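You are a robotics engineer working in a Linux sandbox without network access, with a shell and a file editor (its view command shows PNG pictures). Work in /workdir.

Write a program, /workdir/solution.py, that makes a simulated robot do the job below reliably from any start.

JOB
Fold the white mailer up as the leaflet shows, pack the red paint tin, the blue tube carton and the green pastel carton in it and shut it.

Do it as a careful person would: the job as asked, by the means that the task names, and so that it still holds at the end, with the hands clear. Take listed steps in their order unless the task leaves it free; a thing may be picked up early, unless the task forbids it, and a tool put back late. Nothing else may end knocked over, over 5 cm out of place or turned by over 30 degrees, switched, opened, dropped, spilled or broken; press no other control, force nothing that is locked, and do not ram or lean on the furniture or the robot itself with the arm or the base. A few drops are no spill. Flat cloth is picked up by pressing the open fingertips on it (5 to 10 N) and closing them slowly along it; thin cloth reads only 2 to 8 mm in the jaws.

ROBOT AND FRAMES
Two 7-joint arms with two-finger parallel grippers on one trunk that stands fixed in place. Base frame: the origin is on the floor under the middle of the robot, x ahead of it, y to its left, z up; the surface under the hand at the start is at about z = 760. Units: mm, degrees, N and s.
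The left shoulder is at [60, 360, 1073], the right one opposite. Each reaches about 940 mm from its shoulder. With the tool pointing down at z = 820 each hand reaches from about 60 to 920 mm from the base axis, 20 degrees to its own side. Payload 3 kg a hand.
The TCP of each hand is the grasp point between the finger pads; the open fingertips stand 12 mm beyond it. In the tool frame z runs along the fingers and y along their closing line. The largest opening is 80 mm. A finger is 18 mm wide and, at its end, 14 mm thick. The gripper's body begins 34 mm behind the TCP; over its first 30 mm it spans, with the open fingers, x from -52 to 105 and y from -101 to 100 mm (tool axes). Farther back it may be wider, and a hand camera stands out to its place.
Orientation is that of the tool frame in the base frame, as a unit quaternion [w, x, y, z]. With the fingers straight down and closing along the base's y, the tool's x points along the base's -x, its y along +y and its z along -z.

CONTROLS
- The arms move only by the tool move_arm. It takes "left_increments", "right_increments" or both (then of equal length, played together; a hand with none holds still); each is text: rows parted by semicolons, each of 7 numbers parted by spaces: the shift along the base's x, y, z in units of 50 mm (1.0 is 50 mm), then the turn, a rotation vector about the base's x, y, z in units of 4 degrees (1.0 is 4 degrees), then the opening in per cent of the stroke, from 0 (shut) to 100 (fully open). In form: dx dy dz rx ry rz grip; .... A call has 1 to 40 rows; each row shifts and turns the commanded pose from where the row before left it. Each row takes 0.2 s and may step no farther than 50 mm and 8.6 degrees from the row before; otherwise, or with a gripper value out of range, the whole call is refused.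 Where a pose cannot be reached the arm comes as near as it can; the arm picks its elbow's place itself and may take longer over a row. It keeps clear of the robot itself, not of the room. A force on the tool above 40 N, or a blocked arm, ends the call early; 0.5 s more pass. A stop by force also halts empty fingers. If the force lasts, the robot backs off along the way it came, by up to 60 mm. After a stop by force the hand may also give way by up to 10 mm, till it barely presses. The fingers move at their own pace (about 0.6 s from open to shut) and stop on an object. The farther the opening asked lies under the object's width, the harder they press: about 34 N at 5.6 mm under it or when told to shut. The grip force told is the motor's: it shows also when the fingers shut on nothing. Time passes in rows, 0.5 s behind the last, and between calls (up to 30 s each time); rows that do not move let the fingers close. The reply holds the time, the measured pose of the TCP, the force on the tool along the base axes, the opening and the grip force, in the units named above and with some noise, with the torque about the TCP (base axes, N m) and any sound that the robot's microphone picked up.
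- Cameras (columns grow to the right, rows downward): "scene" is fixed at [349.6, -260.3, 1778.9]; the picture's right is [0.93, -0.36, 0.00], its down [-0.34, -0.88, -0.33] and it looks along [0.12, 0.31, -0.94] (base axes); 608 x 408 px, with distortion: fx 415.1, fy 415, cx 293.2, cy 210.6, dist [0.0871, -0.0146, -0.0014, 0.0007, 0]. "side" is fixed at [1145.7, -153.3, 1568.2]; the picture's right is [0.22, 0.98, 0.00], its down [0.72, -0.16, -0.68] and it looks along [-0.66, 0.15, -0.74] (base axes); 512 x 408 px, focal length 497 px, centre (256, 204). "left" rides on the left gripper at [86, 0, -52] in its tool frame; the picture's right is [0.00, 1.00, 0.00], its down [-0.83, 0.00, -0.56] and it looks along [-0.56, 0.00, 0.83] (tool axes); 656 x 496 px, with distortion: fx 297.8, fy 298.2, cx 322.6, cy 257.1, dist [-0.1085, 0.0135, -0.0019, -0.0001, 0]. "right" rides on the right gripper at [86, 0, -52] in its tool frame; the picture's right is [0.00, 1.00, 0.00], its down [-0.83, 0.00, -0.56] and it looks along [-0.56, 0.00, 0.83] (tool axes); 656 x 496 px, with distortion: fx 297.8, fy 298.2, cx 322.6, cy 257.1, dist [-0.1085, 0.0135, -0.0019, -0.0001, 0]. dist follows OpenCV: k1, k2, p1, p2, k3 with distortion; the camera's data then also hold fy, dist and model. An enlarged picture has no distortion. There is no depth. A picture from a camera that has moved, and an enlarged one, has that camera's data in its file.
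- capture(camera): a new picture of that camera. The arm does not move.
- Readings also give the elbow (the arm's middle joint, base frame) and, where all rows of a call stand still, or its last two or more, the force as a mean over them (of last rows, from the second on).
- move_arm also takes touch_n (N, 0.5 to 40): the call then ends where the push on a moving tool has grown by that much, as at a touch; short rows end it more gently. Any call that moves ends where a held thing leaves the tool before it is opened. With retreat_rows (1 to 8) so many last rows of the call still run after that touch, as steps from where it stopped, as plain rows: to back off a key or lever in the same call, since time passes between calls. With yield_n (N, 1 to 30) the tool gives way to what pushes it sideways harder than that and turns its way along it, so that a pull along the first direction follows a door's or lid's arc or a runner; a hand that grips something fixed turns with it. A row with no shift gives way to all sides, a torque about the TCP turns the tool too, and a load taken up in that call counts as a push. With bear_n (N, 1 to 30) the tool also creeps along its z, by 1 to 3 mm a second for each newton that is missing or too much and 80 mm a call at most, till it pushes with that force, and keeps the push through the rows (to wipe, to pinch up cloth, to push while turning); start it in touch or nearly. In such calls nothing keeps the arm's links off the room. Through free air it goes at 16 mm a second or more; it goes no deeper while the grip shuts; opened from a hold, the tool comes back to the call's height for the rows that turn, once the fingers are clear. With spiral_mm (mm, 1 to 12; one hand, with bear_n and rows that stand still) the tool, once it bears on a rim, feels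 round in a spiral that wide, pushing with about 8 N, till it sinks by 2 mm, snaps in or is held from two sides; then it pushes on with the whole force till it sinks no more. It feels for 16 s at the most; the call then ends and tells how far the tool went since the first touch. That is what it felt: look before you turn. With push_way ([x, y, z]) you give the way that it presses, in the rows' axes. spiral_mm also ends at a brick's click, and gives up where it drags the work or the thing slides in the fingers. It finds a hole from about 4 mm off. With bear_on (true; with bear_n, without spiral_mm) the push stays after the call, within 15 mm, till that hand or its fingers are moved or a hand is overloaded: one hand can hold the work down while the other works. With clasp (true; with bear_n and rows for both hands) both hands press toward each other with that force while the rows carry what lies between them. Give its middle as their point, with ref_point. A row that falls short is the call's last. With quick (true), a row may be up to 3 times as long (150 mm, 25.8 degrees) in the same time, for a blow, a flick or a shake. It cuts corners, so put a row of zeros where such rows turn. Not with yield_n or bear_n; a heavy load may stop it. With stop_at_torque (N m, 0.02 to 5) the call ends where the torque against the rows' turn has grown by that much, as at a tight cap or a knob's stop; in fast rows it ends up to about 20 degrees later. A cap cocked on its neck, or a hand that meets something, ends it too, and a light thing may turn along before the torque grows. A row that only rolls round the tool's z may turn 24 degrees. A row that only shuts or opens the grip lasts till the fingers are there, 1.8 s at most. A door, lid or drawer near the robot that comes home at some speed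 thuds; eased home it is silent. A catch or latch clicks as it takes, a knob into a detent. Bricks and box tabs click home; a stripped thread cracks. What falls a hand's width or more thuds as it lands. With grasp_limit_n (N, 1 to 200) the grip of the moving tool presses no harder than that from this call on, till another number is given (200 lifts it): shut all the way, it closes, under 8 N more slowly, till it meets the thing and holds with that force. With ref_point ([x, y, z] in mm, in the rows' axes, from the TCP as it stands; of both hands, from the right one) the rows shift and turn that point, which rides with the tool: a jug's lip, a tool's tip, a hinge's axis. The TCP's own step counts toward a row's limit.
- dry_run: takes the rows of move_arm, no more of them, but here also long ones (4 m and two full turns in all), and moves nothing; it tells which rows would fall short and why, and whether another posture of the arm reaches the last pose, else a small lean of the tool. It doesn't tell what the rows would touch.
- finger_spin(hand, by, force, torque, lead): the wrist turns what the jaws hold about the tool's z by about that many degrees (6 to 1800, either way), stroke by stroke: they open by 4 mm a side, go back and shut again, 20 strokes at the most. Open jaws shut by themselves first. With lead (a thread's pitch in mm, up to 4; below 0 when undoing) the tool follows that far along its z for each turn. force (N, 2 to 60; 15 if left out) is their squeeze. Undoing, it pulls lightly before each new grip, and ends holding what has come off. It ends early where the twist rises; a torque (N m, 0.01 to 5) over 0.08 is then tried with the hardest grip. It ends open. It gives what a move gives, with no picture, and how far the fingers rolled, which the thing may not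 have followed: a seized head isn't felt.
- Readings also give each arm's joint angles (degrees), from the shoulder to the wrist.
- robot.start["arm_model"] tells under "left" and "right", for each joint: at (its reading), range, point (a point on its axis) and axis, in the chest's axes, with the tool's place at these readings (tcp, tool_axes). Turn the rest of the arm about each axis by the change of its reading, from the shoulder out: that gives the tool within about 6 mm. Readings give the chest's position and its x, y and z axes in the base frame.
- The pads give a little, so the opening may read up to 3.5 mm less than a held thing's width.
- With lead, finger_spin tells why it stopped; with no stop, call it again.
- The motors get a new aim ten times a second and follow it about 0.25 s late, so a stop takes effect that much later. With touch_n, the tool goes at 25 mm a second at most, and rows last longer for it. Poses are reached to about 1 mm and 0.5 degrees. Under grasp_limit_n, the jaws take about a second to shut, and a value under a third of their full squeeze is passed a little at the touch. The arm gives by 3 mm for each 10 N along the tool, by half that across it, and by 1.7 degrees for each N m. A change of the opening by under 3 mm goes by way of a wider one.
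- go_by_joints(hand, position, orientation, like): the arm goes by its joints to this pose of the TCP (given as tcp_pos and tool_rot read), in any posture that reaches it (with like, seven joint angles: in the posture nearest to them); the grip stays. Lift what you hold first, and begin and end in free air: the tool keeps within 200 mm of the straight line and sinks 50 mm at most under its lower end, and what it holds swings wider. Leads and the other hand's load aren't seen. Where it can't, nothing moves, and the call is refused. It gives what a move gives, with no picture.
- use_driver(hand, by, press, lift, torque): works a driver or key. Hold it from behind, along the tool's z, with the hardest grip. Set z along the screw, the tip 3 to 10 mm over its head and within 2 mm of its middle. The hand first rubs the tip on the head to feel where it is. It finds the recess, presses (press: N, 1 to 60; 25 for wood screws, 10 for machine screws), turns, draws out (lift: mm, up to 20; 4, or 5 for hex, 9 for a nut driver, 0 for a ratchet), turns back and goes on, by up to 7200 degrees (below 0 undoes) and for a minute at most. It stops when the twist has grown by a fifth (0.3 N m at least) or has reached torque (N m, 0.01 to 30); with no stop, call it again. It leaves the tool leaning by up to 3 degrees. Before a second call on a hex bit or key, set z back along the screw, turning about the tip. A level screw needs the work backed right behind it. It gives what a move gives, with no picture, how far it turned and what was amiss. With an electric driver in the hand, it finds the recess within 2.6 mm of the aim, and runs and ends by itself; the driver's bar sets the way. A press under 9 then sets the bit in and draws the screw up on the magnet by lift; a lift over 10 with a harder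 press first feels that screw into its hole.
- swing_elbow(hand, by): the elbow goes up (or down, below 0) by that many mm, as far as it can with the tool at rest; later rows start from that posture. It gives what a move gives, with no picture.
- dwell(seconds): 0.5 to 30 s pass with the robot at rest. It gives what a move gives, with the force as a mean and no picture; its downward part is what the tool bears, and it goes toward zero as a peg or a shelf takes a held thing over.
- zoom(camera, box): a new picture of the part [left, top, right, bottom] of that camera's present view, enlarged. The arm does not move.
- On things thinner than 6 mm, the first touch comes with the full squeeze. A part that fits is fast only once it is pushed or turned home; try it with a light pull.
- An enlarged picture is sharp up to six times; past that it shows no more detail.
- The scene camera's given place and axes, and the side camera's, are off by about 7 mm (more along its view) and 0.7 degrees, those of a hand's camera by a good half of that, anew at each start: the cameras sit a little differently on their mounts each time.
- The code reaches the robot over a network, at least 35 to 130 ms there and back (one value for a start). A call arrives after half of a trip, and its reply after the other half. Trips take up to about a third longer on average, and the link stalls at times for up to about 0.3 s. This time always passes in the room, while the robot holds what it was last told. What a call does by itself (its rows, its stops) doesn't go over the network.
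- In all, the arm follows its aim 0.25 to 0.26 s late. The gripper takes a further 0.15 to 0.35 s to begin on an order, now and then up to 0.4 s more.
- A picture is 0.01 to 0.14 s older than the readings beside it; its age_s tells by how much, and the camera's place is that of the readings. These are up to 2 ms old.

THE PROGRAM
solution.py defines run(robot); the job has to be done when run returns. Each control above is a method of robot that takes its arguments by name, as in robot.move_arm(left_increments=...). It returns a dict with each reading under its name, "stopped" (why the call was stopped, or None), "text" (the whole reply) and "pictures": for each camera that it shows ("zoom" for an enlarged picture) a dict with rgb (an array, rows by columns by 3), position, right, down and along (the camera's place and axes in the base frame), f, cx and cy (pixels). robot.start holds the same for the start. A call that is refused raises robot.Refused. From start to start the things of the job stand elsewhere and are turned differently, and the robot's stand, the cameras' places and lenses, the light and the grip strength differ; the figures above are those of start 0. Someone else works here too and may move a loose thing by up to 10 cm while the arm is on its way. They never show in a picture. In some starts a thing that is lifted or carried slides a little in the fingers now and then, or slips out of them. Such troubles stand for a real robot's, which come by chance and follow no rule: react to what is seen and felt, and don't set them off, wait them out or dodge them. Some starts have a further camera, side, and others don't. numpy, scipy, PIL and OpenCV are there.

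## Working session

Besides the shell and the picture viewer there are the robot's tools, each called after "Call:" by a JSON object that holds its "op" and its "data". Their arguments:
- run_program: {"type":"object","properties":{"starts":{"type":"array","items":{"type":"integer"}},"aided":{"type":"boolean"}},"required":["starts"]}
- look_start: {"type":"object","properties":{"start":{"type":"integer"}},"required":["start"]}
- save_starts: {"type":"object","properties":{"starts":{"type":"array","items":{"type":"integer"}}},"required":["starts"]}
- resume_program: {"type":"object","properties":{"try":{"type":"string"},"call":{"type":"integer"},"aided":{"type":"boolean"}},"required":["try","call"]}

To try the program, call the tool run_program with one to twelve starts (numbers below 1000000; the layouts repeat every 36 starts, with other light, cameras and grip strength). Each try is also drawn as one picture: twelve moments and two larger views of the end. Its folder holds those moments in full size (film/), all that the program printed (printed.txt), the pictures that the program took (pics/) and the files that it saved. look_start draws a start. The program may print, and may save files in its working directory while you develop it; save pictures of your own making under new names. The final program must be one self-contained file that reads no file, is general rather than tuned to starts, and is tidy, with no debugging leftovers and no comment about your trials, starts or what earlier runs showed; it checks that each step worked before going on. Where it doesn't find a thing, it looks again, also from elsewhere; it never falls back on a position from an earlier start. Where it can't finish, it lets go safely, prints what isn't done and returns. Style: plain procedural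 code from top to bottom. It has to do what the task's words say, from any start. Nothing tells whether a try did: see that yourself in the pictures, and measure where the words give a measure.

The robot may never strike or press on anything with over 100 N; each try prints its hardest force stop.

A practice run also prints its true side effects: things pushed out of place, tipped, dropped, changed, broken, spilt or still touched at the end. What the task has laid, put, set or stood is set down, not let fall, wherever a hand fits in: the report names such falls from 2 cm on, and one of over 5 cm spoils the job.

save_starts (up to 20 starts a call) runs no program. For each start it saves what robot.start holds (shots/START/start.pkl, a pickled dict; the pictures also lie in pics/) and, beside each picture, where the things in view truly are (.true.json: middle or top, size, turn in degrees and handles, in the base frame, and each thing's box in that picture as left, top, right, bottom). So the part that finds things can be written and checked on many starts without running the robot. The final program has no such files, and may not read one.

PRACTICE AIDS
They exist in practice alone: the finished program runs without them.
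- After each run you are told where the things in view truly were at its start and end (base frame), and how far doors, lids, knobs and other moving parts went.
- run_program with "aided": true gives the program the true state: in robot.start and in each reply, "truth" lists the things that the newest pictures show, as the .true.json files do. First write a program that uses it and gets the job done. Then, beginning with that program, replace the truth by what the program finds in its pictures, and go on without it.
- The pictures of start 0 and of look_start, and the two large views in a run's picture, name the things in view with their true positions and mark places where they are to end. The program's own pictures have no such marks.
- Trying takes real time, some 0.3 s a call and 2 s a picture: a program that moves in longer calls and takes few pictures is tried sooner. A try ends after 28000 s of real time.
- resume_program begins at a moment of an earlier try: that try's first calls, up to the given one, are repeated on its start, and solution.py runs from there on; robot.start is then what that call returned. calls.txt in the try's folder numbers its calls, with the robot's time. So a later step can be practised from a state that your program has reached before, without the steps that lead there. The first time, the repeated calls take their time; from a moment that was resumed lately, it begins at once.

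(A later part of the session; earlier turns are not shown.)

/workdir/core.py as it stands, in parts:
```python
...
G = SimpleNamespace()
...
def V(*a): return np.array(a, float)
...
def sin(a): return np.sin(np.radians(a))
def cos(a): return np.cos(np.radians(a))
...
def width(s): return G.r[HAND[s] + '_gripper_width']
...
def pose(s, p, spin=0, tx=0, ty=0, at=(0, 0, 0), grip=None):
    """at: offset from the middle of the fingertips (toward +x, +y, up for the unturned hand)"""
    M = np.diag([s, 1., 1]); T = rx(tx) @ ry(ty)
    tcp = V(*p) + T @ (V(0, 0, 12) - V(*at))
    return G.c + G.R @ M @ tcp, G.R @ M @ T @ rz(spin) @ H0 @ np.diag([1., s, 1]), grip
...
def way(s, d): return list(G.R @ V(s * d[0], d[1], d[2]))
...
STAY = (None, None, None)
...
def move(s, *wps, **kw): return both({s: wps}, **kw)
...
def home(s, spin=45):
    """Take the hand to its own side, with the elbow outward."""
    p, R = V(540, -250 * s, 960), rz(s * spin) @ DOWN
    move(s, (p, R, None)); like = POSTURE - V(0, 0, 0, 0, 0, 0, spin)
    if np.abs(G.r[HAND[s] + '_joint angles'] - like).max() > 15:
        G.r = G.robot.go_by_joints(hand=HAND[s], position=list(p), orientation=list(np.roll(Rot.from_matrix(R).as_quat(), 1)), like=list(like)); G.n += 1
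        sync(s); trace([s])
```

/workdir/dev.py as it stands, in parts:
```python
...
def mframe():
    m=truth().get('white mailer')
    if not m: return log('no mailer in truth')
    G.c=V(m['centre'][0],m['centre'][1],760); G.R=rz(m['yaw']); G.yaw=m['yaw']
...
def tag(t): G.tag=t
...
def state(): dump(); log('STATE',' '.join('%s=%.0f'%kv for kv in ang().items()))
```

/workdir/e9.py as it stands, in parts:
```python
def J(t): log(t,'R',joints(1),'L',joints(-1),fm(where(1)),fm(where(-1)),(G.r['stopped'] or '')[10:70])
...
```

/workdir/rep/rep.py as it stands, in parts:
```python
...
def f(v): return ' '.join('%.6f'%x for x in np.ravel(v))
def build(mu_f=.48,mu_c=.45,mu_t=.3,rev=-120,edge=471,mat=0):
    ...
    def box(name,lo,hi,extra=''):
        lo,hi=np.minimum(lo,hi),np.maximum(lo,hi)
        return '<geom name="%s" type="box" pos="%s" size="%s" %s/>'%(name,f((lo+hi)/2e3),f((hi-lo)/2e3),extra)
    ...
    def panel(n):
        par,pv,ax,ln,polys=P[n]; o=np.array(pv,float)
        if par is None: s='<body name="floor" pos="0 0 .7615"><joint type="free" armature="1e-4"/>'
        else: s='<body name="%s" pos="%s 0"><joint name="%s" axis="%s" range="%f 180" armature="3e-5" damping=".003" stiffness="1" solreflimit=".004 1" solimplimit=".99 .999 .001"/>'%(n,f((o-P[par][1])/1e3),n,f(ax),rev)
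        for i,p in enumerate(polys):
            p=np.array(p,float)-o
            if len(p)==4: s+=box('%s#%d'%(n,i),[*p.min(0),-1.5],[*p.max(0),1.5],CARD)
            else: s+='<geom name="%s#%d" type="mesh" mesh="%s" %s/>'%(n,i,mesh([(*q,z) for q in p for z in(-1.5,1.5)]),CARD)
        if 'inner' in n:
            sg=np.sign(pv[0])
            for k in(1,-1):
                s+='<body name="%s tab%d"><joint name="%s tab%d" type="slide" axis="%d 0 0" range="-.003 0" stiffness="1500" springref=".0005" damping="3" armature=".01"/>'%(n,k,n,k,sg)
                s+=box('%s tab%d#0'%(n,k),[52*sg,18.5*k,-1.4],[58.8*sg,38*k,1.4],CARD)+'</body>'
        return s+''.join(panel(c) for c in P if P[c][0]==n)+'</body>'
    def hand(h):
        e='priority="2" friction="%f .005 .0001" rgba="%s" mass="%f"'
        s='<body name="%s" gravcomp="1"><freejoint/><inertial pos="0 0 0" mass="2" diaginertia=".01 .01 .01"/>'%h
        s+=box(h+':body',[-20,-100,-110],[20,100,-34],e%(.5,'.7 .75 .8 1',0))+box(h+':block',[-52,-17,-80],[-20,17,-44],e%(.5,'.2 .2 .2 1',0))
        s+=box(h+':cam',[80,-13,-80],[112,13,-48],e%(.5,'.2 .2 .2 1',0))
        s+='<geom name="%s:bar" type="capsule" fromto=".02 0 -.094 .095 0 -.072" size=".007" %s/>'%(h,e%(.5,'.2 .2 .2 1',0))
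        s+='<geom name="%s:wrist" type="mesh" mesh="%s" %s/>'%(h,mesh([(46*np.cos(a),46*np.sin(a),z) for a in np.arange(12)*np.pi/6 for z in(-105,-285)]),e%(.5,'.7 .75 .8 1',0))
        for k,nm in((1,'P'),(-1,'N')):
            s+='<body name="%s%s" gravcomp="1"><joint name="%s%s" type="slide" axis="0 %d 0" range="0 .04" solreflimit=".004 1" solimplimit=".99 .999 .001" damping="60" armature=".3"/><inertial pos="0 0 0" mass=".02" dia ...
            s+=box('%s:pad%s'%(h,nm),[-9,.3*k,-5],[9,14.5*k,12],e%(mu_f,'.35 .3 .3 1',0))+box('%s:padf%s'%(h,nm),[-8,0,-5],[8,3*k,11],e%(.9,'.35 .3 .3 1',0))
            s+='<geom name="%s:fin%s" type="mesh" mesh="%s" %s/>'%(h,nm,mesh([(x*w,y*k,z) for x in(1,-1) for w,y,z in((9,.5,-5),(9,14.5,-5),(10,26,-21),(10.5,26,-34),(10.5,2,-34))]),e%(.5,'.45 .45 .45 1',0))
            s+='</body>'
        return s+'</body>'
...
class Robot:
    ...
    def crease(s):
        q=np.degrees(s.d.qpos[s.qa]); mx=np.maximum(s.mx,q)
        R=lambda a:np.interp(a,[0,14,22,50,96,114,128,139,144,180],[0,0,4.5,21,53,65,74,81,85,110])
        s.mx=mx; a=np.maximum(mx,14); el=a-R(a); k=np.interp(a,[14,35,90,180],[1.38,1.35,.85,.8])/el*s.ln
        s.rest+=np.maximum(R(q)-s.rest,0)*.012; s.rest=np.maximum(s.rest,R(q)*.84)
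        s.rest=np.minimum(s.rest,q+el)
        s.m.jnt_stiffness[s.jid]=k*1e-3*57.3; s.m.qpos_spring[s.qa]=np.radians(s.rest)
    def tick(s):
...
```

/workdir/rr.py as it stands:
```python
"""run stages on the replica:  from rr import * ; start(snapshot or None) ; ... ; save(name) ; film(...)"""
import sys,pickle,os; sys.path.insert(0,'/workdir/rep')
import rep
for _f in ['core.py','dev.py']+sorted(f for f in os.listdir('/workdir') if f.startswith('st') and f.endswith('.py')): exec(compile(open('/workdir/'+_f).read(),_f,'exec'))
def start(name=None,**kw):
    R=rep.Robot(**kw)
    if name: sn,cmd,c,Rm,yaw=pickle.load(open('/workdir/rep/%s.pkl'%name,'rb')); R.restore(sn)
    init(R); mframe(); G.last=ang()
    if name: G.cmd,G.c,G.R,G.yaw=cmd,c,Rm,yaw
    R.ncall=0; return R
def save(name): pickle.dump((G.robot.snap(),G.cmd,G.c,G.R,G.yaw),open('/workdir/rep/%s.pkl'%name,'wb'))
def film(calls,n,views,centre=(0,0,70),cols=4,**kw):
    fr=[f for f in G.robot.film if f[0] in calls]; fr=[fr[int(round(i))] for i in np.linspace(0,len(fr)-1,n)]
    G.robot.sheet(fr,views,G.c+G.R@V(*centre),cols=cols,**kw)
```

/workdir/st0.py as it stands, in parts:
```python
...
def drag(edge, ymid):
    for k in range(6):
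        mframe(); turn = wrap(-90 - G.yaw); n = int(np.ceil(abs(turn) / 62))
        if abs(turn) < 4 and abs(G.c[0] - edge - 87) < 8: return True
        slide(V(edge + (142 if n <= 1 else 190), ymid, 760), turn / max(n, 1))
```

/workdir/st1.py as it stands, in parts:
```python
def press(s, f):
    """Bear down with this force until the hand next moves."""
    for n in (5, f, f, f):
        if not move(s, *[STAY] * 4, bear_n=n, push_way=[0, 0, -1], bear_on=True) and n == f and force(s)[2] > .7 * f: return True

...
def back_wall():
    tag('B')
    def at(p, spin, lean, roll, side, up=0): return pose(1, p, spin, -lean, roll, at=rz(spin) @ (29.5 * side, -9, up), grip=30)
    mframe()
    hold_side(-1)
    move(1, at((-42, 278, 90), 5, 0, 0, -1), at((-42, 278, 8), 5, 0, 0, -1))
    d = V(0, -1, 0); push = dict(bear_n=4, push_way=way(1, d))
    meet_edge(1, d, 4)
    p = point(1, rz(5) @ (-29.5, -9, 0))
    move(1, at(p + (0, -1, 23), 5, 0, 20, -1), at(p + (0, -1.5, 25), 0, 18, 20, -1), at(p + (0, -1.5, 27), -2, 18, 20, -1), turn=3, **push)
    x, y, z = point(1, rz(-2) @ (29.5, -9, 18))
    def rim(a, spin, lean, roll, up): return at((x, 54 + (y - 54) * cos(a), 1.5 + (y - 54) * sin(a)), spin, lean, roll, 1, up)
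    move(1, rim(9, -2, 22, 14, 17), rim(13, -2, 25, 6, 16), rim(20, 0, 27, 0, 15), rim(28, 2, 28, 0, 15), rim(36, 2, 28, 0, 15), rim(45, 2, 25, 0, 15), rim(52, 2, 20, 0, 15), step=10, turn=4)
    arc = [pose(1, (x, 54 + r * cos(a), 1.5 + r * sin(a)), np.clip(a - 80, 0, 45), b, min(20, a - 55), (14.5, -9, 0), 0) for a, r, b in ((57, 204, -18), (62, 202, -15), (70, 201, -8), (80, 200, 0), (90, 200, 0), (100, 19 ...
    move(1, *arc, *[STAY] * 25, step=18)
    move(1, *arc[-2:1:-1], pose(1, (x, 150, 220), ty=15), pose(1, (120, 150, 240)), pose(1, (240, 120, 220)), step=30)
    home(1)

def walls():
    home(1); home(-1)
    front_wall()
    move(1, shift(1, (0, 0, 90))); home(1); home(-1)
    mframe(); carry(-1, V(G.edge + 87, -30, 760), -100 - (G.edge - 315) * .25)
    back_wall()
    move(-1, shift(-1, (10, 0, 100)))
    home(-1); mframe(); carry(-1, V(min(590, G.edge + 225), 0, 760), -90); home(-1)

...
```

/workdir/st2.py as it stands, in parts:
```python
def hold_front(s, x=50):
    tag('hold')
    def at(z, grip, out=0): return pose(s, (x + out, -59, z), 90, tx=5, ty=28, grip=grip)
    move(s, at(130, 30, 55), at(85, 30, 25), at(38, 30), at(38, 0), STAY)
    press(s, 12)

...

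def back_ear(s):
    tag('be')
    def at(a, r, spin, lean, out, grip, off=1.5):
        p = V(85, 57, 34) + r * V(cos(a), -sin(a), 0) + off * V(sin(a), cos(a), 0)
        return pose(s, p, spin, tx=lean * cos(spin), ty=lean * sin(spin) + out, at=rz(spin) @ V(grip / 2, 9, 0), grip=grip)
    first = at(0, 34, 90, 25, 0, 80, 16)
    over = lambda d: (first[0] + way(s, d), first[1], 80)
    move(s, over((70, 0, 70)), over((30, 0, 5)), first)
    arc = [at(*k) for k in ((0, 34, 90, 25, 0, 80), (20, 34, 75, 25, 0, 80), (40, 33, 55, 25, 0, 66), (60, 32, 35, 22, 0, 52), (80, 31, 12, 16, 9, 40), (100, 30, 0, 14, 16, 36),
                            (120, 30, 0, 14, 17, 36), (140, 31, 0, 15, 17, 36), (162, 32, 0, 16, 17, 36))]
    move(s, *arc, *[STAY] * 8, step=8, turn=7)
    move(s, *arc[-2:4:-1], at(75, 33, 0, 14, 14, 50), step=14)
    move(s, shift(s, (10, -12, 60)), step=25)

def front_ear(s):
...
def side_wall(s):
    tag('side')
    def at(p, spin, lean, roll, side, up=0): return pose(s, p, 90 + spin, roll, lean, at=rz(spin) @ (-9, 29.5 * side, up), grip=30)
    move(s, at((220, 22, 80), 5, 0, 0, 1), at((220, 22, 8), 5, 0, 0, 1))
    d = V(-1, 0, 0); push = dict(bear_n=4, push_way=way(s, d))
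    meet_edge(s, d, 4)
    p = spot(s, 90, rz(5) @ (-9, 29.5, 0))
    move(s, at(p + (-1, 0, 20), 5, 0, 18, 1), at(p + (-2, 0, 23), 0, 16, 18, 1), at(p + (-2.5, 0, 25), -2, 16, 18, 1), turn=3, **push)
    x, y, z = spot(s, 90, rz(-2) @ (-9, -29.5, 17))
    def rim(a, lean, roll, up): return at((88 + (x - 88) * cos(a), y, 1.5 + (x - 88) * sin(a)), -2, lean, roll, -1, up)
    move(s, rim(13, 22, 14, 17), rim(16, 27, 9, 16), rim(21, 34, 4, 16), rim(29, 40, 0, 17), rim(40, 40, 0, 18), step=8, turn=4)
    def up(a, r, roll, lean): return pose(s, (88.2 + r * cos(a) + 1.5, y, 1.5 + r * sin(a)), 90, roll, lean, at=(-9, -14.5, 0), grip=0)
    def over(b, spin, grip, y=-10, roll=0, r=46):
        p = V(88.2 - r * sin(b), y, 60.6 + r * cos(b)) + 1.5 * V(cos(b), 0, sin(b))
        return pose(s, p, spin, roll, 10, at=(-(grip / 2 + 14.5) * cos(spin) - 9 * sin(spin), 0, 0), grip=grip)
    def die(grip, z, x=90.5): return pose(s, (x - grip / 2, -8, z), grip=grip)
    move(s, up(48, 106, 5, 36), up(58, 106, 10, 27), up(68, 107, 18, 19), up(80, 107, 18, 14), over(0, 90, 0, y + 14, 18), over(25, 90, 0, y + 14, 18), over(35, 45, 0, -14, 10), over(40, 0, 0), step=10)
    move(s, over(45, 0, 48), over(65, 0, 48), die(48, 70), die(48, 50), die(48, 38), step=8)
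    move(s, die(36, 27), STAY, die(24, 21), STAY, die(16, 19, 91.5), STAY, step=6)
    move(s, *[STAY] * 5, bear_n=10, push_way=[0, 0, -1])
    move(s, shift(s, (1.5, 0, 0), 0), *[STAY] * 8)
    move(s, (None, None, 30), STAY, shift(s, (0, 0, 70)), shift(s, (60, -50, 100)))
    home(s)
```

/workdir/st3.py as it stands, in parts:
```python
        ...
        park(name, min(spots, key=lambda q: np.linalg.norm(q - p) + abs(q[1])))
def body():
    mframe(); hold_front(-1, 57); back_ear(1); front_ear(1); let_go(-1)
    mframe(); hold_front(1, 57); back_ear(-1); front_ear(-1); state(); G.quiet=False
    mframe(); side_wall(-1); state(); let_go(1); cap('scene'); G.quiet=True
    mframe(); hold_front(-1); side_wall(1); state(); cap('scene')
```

```bash
cd /workdir
python3 - <<'E'
s=open('rep/rep.py').read()
s=s.replace("        s.m.jnt_stiffness[s.jid]=k*1e-3*57.3;","""        for sd in('left','right'):
            i=[s.J.index(sd+n) for n in(' outer wall',' wall top',' inner wall')]
            if s.mx[i[0]]>900 or abs(q[i[0]]-90)<6 and q[i[1]]>72 and abs(q[i].sum()-270)<3: s.mx[i]=999; k[i]=300; s.rest[i]=90
        s.m.jnt_stiffness[s.jid]=k*1e-3*57.3;""")
s=s.replace("""armature="3e-5" damping=".003" stiffness="1" ""","""armature="3e-5" damping=".003" frictionloss="%f" stiffness="1" """).replace("f(ax),rev)","f(ax),rev,ln*5e-5)")
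s=s.replace("s+=box(h+':cam'","s+=box(h+':palm',[-9,-45,-36],[9,45,-29.5],e%(.5,'.2 .2 .2 1',0))+box(h+':cam'")
s=s.replace("R=lambda a:np.interp(a,[0,14,22,50,96,114,128,139,144,180],[0,0,4.5,21,53,65,74,81,85,110])\n        s.mx=mx; a=np.maximum(mx,14)","R=lambda a:np.sign(a)*np.interp(np.abs(a),[0,14,22,50,96,114,128,139,144,180],[0,0,4.5,21,53,65,74,81,85,110])\n        mx=np.maximum(mx,-q); s.mx=mx; a=np.maximum(mx,14)")
s=s.replace("s.rest+=np.maximum(R(q)-s.rest,0)*.012; s.rest=np.maximum(s.rest,R(q)*.84)\n        s.rest=np.minimum(s.rest,q+el)","g=np.sign(q)*(np.abs(q)>.9*np.minimum(mx,180)); s.rest+=g*np.maximum(g*(R(q)-s.rest),0)*.006\n        s.rest=np.clip(s.rest,q-el*1.15,q+el*.9)")
open('rep/rep.py','w').write(s)

s=open('st1.py').read()
a=s.index("    arc = [pose(1, (x, 54"); b=s.index("def walls():")
s=s[:a]+'''    arc = [pose(1, (x, 54 + r * cos(a), 1.5 + r * sin(a)), spin, b, min(18, a - 55), (14.5, -9, 0), 0) for a, r, b, spin in
           ((57, 204, -18, 0), (62, 202, -15, 0), (70, 201, -8, 0), (80, 200, 0, 0), (90, 200, 0, 5), (100, 198, -3, 10), (110, 195, -8, 15), (120, 190, -14, 20), (130, 182, -20, 20),
            (140, 165, -25, 20), (146, 130, -28, 20), (150, 85, -28, 20))]
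    move(1, *arc, *[STAY] * 45, step=18)
    move(1, *arc[-2:1:-1], pose(1, (x, 160, 200), ty=15), pose(1, (120, 160, 240)), pose(1, (240, 120, 220)), step=30)
    home(1)

'''+s[b:]
open('st1.py','w').write(s)

s=open('st2.py').read()
a=s.index("def hold_front"); b=s.index("def back_ear")
s=s[:a]+'''def hold_front(s, x=50, lean=28, y=-59):
    tag('hold')
    def at(z, grip, out=0, y=y): return pose(s, (x + out * sin(lean), y, z), 90, tx=(-54 - y), ty=lean, grip=grip)
    move(s, at(140, 30, 105, -70), at(85, 30, 50), at(38, 30), at(38, 0), STAY, at(38, 0, y=-54.5))
    press(s, 12)

def let_go(s):
    p, R, _ = G.cmd[s]
    move(s, (None, None, 30), STAY, (p - 35 * R[:, 2], None, None), (p - 70 * R[:, 2] + way(s, (0, -60, 0)), None, None), pose(s, (200, -110, 150), 90, grip=30))
    home(s)

def stand_back_wall(s):
    tag('nudge')
    def at(y, z, x=25): return pose(s, (x, y, z), ty=15, at=(0, -9, 0), grip=0)
    move(s, at(135, 205, 200), at(135, 196), at(80, 203), at(33, 202), *[STAY] * 8, at(110, 203), at(110, 203, 200), step=25)

'''+s[b:]
s=s.replace("die(36, 27), STAY, die(24, 21), STAY, die(16, 19, 91.5), STAY, step=6)\n    move(s, *[STAY] * 5, bear_n=10, push_way=[0, 0, -1])","die(36, 30), STAY, die(24, 26), STAY, die(13, 24, 91), STAY, step=6)\n    move(s, *[STAY] * 8, bear_n=22, push_way=[0, 0, -1])")
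s+='''
def wing(s):
    tag('wing')
    def at(x, y, z, grip=38): return pose(s, (x, y + grip / 2, z), 90, ty=68, at=(-9, 0, 0), grip=grip)
    arc = [at(110, 82, 105), at(110, 68, 105), at(109, 54, 105), at(103, 41, 106), at(92, 31, 108), at(78, 25, 111), at(62, 23, 114), at(47, 24, 116, 34), at(44, 32, 116, 24), at(44, 36, 116, 20)]
    move(s, pose(s, (220, 100, 150), 90, ty=35, grip=38), at(150, 85, 115), arc[0])
    move(s, *arc[1:], *[STAY] * 25, step=7)
    move(s, *arc[-2:4:-1], at(110, 25, 115), at(160, 25, 130), pose(s, (220, 25, 160), 90, ty=30), step=20)
    home(s)

def tuck_flap(s):
    tag('flap')
    def at(back, fold, grip=0, r=30):
        p = V(25, 54, 60.5) + 104.5 * V(0, sin(back), cos(back)) + r * V(0, sin(back - fold), cos(back - fold))
        return pose(s, p + V(max(0, r - 30) * .4, 0, 0), 90, fold - back, 20, grip=grip)
    move(s, pose(s, (170, 50, 270), 90, ty=20, grip=40), at(-2, 0, 40, 75), at(-2, 0, 40), at(-2, 0), STAY)
    arc = [at(*k) for k in ((10, 15), (22, 35), (35, 55), (48, 78), (58, 98), (64, 110))]
    move(s, *arc, *[STAY] * 10, at(55, 98), at(43, 80), at(32, 62), step=10, turn=5)
    move(s, at(32, 62, 30), STAY, at(32, 62, 30, 75), pose(s, (170, 50, 260), 90, ty=20))
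    home(s)
'''
open('st2.py','w').write(s)
s=open('st3.py').read()
s=s[:s.index("def body():")]+'''def ears():
    mframe(); hold_front(-1, 57); back_ear(1); front_ear(1); let_go(-1)
    mframe(); hold_front(1, 57); back_ear(-1); front_ear(-1); state()
def sides():
    mframe(); stand_back_wall(-1); side_wall(-1); state(); let_go(1)
    mframe(); hold_front(-1, y=-55); side_wall(1); state(); let_go(-1)
def lid():
    mframe(); hold_front(1, 10, 13, -54.5); wing(-1); let_go(1)
    mframe(); hold_front(-1, 10, 13, -54.5); wing(1); state(); tuck_flap(1); let_go(-1); state()
'''
open('st3.py','w').write(s)
E
cat > t1.py <<'E'
from rr import *
E_=int(sys.argv[1]); KW=dict(edge=E_,mat=1,mu_f=.6,mu_t=.35)
R=start(c=(E_+150,66),yaw=-82,items=((E_+100,480,0),(E_+100,-430,0),(E_+100,-520,0)),**KW); G.edge=E_; home(1); home(-1); drag(E_,0); mframe(); walls(); state(); save('B%d'%E_)
ears(); sides(); save('S%d'%E_); lid(); save('L%d'%E_)
E
cat > wr <<'E'
#!/bin/bash
# summarise replica log: states, stops, warnings
awk '/^STATE/{print substr($0,1,200)} /^#/{t=($3~/^\(/)?t:$3; for(i=1;i<=NF;i++) if($i~/^[wlr]:[a-zA-Z]*>/){split($i,a,":"); k=a[1]":"a[2]; if((k~/near/&&a[3]<28)||(k~/low>j6/&&a[3]<12)||(k~/pad|fin|palm/&&a[3]<40)) continue; if(!(t k in m)){o[++n]=t k; nm[t k]=$1 t" "k}; if(a[3]>m[t k]+0) m[t k]=a[3]} if(/STOP/&&!/STOP touch/) print $1,t,"STOP"} END{for(i=1;i<=n;i++) printf "%s:%s; ",nm[o[i]],m[o[i]]; print ""}' "$@"
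E
chmod +x wr; for e in 315 365 465; do python3 t1.py $e > v/t1_$e.txt & done; wait; ./wr v/t1_365.txt; ./wr v/t1_315.txt | tail -2;  ./wr v/t1_465.txt | tail -2
```

```text
STATE bw=86 fw=85 lbe=-0 lfe=-0 liw=0 llw=0 low=-0 lwt=0 lid=-0 rbe=-0 rfe=-0 riw=0 rlw=0 row=-0 rwt=-0 tf=0
STATE bw=87 fw=90 lbe=90 lfe=92 liw=-0 llw=-0 low=0 lwt=-0 lid=0 rbe=90 rfe=92 riw=-0 rlw=-0 row=0 rwt=-0 tf=0
#79 side STOP
#80 side STOP
#81 side STOP
STATE bw=78 fw=69 lbe=162 lfe=88 liw=89 llw=-0 low=88 lwt=77 lid=0 rbe=86 rfe=-30 riw=2 rlw=0 row=7 rwt=4 tf=0
STATE bw=83 fw=69 lbe=163 lfe=89 liw=89 llw=-0 low=88 lwt=78 lid=1 rbe=84 rfe=24 riw=-0 rlw=43 row=1 rwt=1 tf=0
STATE bw=57 fw=69 lbe=180 lfe=89 liw=89 llw=-0 low=88 lwt=79 lid=0 rbe=84 rfe=25 riw=-0 rlw=48 row=0 rwt=1 tf=-0
STATE bw=82 fw=69 lbe=162 lfe=89 liw=89 llw=0 low=88 lwt=78 lid=0 rbe=84 rfe=25 riw=-0 rlw=47 row=1 rwt=1 tf=75
#12F l:lim>j7:12; #12F l:miss>x:21; #17F w:near>w6-hb:30; #46be l:body>llw:; #46be r:block>rlw:1; #60be l:block>llw:1; #68nudge r:body>rlw:5; #74side l:lim>j2:; #76side w:near>hb-w6:31; #79side l:padfN>lfe:493; #80side l:finN>lfe:49; #82side r:finP>fw:2882; #82side r:finP>rfe:580; #82side r:padP>rfe:736; #82side r:padfP>rfe:2239; #82side r:finN>rfe:502; #82side r:padN>rfe:69; #82side r:padfN>rfe:74; #82side l:padN>lfe:510; #85hold l:body>lwt:25; #88side l:body>lwt:12; #96side r:lim>j2:4; #97side r:body>rlw:9; #97side l:body>llw:1; #97side r:block>rlw:2; #98side w:near>w6-hb:39; #100side r:wrist>rlw:1; #106hold r:body>lid:2; #109hold r:body>floor:4; #110wing r:body>floor:20; #110wing r:body>lid:4; #110wing l:lim>j2:12; #112wing r:wrist>tf:2; #112wing r:body>bw:17; #115wing r:body>fw:1; #117hold l:body>lid:1; #117hold l:body>lbe:2; #120hold l:body>floor:3; #121wing l:body>floor:18; #121wing l:body>lid:11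; #121wing l:body>lbe:8; #121wing r:lim>j2:12; #121wing r:miss>x:22; #123wing l:body>bw:35; #123wing r:body>rlw:3; #127flap l:body>bw:11; #127flap l:body>lid:7; #127flap l:body>lbe:4; #127flap r:body>tf:28; #128flap l:cam>fw:9; #131flap l:body>tf:1; 
STATE bw=82 fw=86 lbe=134 lfe=90 liw=90 llw=57 low=90 lwt=90 lid=-21 rbe=90 rfe=90 riw=90 rlw=92 row=90 rwt=90 tf=37
#12F l:lim>j4:2; #12F l:low>j6:18; #12F l:lim>j3:1; #17F w:near>w6-hb:30; #48be l:body>llw:1; #48be r:block>rlw:1; #62be l:block>llw:1; #70nudge r:body>rlw:5; #78side w:near>hb-w6:31; #97side w:near>blk-hb:28; #97side w:near>w6-hb:37; #108wing l:lim>j2:12; #108wing l:miss>x:4; #110wing r:body>lid:4; #118wing r:lim>j2:12; #118wing r:miss>x:5; #120wing l:body>lid:2; 
STATE bw=72 fw=84 lbe=128 lfe=134 liw=90 llw=57 low=90 lwt=91 lid=3 rbe=84 rfe=23 riw=0 rlw=92 row=1 rwt=21 tf=6
#17F w:near>w6-hb:30; #47be l:body>llw:1; #47be r:block>rlw:1; #61be l:block>llw:1; #70nudge r:body>rlw:5; #76side l:lim>j2:2; #78side w:near>hb-w6:31; #81side l:palm>lwt:84; #81side l:padfN>lfe:55; #82side l:padfP>low:43; #82side r:finP>fw:3445; #82side r:finP>rfe:1047; #82side r:finN>rfe:67; #82side l:finN>lfe:113; #84side r:padN>rfe:89; #97side w:near>blk-hb:28; #97side w:near>w6-hb:38; #99side r:block>rbe:11; #108wing l:lim>j2:12; #108wing l:miss>x:3; #110wing r:body>lid:2; #118wing r:lim>j2:12; #118wing r:miss>x:6; #120wing l:body>tf:1; #120wing l:body>lid:2; #120wing r:cam>riw:10; 
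```

```bash
cd /workdir; ls; cat mk.sh
```

```text
a1.py
a2.py
a3.py
a4.py
chk.py
core.py
dev.py
dv.py
e1.py
e2.py
e3.py
e4.py
e5.py
e6.py
e7.py
e8.py
e9.py
geo.py
hg.py
layouts.pkl
lg
lib.py
mk.sh
mont.py
old_st1.py.txt
pics
rect.py
rep
rr.py
runs
shots
solution.py
st0.py
st1.py
st2.py
st3.py
start0
t1.py
t2.py
t3.py
tbl.py
tbl_.py
tl.py
tl2.py
v
v1.py
vw.py
wr
#!/bin/bash
cat core.py dev.py tbl_.py st?.py "$@" > solution.py
```

```bash
cd /workdir; cat core.py dev.py st0.py
```

```text
import numpy as np, cv2
from scipy.spatial.transform import Rotation as Rot
from types import SimpleNamespace
G = SimpleNamespace()
HAND = {1: 'right', -1: 'left'}
H0 = np.array([[0., -1, 0], [-1, 0, 0], [0, 0, -1]])
def V(*a): return np.array(a, float)
def rx(a): return Rot.from_euler('x', a, degrees=True).as_matrix()
def ry(a): return Rot.from_euler('y', a, degrees=True).as_matrix()
def rz(a): return Rot.from_euler('z', a, degrees=True).as_matrix()
def sin(a): return np.sin(np.radians(a))
def cos(a): return np.cos(np.radians(a))
def q2R(q): return Rot.from_quat([q[1], q[2], q[3], q[0]]).as_matrix()
def meas(s): return V(*G.r[HAND[s] + '_tcp_pos']), q2R(G.r[HAND[s] + '_tool_rot'])
def width(s): return G.r[HAND[s] + '_gripper_width']
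def force(s): return V(*G.r[HAND[s] + '_wrist_force'])
def sync(s):
    p, R = meas(s); F = force(s)
    G.cmd[s] = (p - .15 * F - .15 * R[:, 2] * (R[:, 2] @ F), R, G.cmd[s][2])
def init(robot):
    G.robot = robot; G.r = robot.start; G.n = 0
    G.cmd = {s: (*meas(s), min(80, max(0, width(s)))) for s in HAND}
def pose(s, p, spin=0, tx=0, ty=0, at=(0, 0, 0), grip=None):
    """at: offset from the middle of the fingertips (toward +x, +y, up for the unturned hand)"""
    M = np.diag([s, 1., 1]); T = rx(tx) @ ry(ty)
    tcp = V(*p) + T @ (V(0, 0, 12) - V(*at))
    return G.c + G.R @ M @ tcp, G.R @ M @ T @ rz(spin) @ H0 @ np.diag([1., s, 1]), grip
def where(s):
    p, R = meas(s)
    return G.R.T @ (p + 12 * R[:, 2] - G.c) * (s, 1, 1)
def way(s, d): return list(G.R @ V(s * d[0], d[1], d[2]))
def shift(s, d, grip=None): return G.cmd[s][0] + way(s, d), G.cmd[s][1], grip
STAY = (None, None, None)
def expand(cur, wps, step, turn):
    out = []
    for w in wps:
        t = [cur[i] if w[i] is None else w[i] for i in range(3)]
        rv = Rot.from_matrix(t[1] @ cur[1].T).as_rotvec()
        n = max(1, int(np.ceil(max(np.linalg.norm(t[0] - cur[0]) / step, np.degrees(np.linalg.norm(rv)) / turn) - 1e-6)))
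        out += [(cur[0] + (t[0] - cur[0]) * k / n, Rot.from_rotvec(rv * k / n).as_matrix() @ cur[1], t[2]) for k in range(1, n + 1)]
        cur = t
    return out
def rows(cur, ps):
    out = []
    for p in ps:
        rv = np.degrees(Rot.from_matrix(p[1] @ cur[1].T).as_rotvec())
        out.append(' '.join('%.5f' % x for x in [*(p[0] - cur[0]) / 50, *rv / 4, p[2] / .8])); cur = p
    return ';'.join(out)
def both(paths, step=40, turn=8, **kw):
    P = {s: expand(G.cmd[s], w, step, turn) for s, w in paths.items()}
    n = max(len(p) for p in P.values())
    for p in P.values(): p += [p[-1]] * (n - len(p))
    for i in range(0, n, 40):
        G.r = G.robot.move_arm(**{HAND[s] + '_increments': rows(G.cmd[s], P[s][i:i + 40]) for s in P}, **kw); G.n += 1
        stop = G.r['stopped'] or 'out of reach' in G.r['text'] and 'out of reach'
        for s in P:
            G.cmd[s] = P[s][i:i + 40][-1]
            if stop or 'bear_n' in kw or np.linalg.norm(force(s)) < 2 < np.linalg.norm(meas(s)[0] - G.cmd[s][0]): sync(s)
        if stop: break
    trace(P, kw)
    return stop
def move(s, *wps, **kw): return both({s: wps}, **kw)
DOWN = np.diag([-1., 1, -1])
POSTURE = V(-75, 44, 92, 133, -52, 62, 49)
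def home(s, spin=45):
    """Take the hand to its own side, with the elbow outward."""
    p, R = V(540, -250 * s, 960), rz(s * spin) @ DOWN
    move(s, (p, R, None)); like = POSTURE - V(0, 0, 0, 0, 0, 0, spin)
    if np.abs(G.r[HAND[s] + '_joint angles'] - like).max() > 15:
        G.r = G.robot.go_by_joints(hand=HAND[s], position=list(p), orientation=list(np.roll(Rot.from_matrix(R).as_quat(), 1)), like=list(like)); G.n += 1
        sync(s); trace([s])
# ---- dev helpers
def REP(): return type(G.robot).__module__=='rep'
np.set_printoptions(precision=1, suppress=True, linewidth=160)
def truth(r=None): return {t['name'].replace('white mailer ',''):t for t in (r or G.r).get('truth',[])}
def mframe():
    m=truth().get('white mailer')
    if not m: return log('no mailer in truth')
    G.c=V(m['centre'][0],m['centre'][1],760); G.R=rz(m['yaw']); G.yaw=m['yaw']
def log(*a):
    if REP(): print(*a)
    else:
        with open('log.txt','a') as f: print(*a,file=f)
def fm(v,d=0): return '('+' '.join('%.*f'%(d,x) for x in v)+')'
def ang(): return {(''.join(w[0] for w in k.split()) if ' ' in k else k):t['now'] for k,t in sorted(truth().items()) if 'now' in t and 'water' not in k}
G.last={}; G.tag=''; G.quiet=False
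G.dump=[]
def dump():
    import pickle
    if not REP(): pickle.dump(G.dump,open('dump.pkl','wb'))
def joints(s): return fm(G.r.get(HAND[s]+'_joint angles',()))
def trace(P=(),kw={}):
    G.dump.append(dict({k:v for k,v in G.r.items() if k!='pictures'},n=G.n,tag=G.tag,c=G.c,R=G.R,cmd=dict(G.cmd),hands=list(P),kw=kw))
    if G.quiet and not G.r['stopped'] and 'reach' not in G.r['text']: return
    m=truth().get('white mailer'); A=ang()
    s=' '.join('%s=%.0f'%(k,a) for k,a in A.items() if abs(a-G.last.get(k,0))>1.9)
    G.last.update({k:a for k,a in A.items() if abs(a-G.last.get(k,0))>1.9})
    f=' '.join('%s%s F%s'%(HAND[h][0],fm(where(h),1),fm(G.R.T@V(*G.r[HAND[h]+'_wrist_force'])*(h,1,1),1))+(' w%.1f'%width(h) if abs(width(h)-G.cmd[h][2])>1 else '') for h in P)
    e=[l[-170:] for l in G.r['text'].split('\n') if any(w in l.lower() for w in ('sound','hear','short','reach','click'))]
    if G.r['stopped']: e.append('STOP '+('touch' if 'touch_n' in kw else G.r['stopped'][10:200]))
    if REP():
        e+=['%s:%.0f'%kv for kv in G.robot.touch.items() if kv[1]>.3 and (not ('pad' in kv[0] and (kv[1]<12 or '>fw' in kv[0])) or ':' in kv[0].split('>')[1])]; G.robot.touch={}
    b='%s%.0f/%.0f'%(fm((G.R.T@(V(*m['centre'])-G.c))-V(0,0,1.5)),(m['yaw']-G.yaw+180)%360-180,m['tilt']) if m else ''
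    log('#%d t%.0f %s %s | %s | %s'%(G.n,G.r['t'],G.tag,b.replace('-0','0'),s,f),*e); G.tag=''
def tag(t): G.tag=t
def cap(c):
    G.n+=1
    if not REP(): return G.robot.capture(camera=c)['pictures'][c]
def state(): dump(); log('STATE',' '.join('%s=%.0f'%kv for kv in ang().items()))
PAIRS = [((-180, 0), (180, 0)), ((-180, -25), (100, 175)), ((-110, -82), (100, 175)), ((-55, -85), (40, 245)), ((-30, -85), (-30, 245)),
         ((180, -25), (-100, 175)), ((110, -82), (-100, 175)), ((55, -85), (-40, 245))]
def wrap(a): return (a + 180) % 360 - 180
def slide(goal, turn):
    """Both hands press on the flat blank and carry its middle to goal, turning it."""
    mid = V(0, 55, 0); start = G.c + G.R @ mid
    half = rz(turn / 2) @ G.R
    pair = max(PAIRS, key=lambda p: abs((half @ V(*(V(*p[0]) - p[1]), 0))[1]) / np.linalg.norm(V(*p[0]) - p[1]))
    pair = sorted((V(*p, 0) - mid for p in pair), key=lambda p: (half @ p)[1])
    spot = dict(zip((1, -1), pair))
    def at(s, k, z): return start + (goal - start) * k + rz(turn * k) @ G.R @ spot[s] + V(0, 0, 12 + z), DOWN, 0
    both({s: [at(s, 0, 110)] for s in HAND})
    both({s: [at(s, 0, 9)] for s in HAND})
    push = dict(bear_n=6, push_way=[0, 0, -1])
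    both({s: [STAY] * 7 for s in HAND}, **push)
    n = 2 + int((np.linalg.norm(goal - start) + 3.3 * abs(turn)) / 4)
    for ks in np.array_split(np.arange(1, n + 1), 1 + n // 39):
        if both({s: [at(s, k / n, G.cmd[s][0][2] - 772) for k in ks] for s in HAND}, **push): break
    both({s: [(G.cmd[s][0] + V(0, 0, 110), None, None)] for s in HAND})
def drag(edge, ymid):
    for k in range(6):
        mframe(); turn = wrap(-90 - G.yaw); n = int(np.ceil(abs(turn) / 62))
        if abs(turn) < 4 and abs(G.c[0] - edge - 87) < 8: return True
        slide(V(edge + (142 if n <= 1 else 190), ymid, 760), turn / max(n, 1))
```

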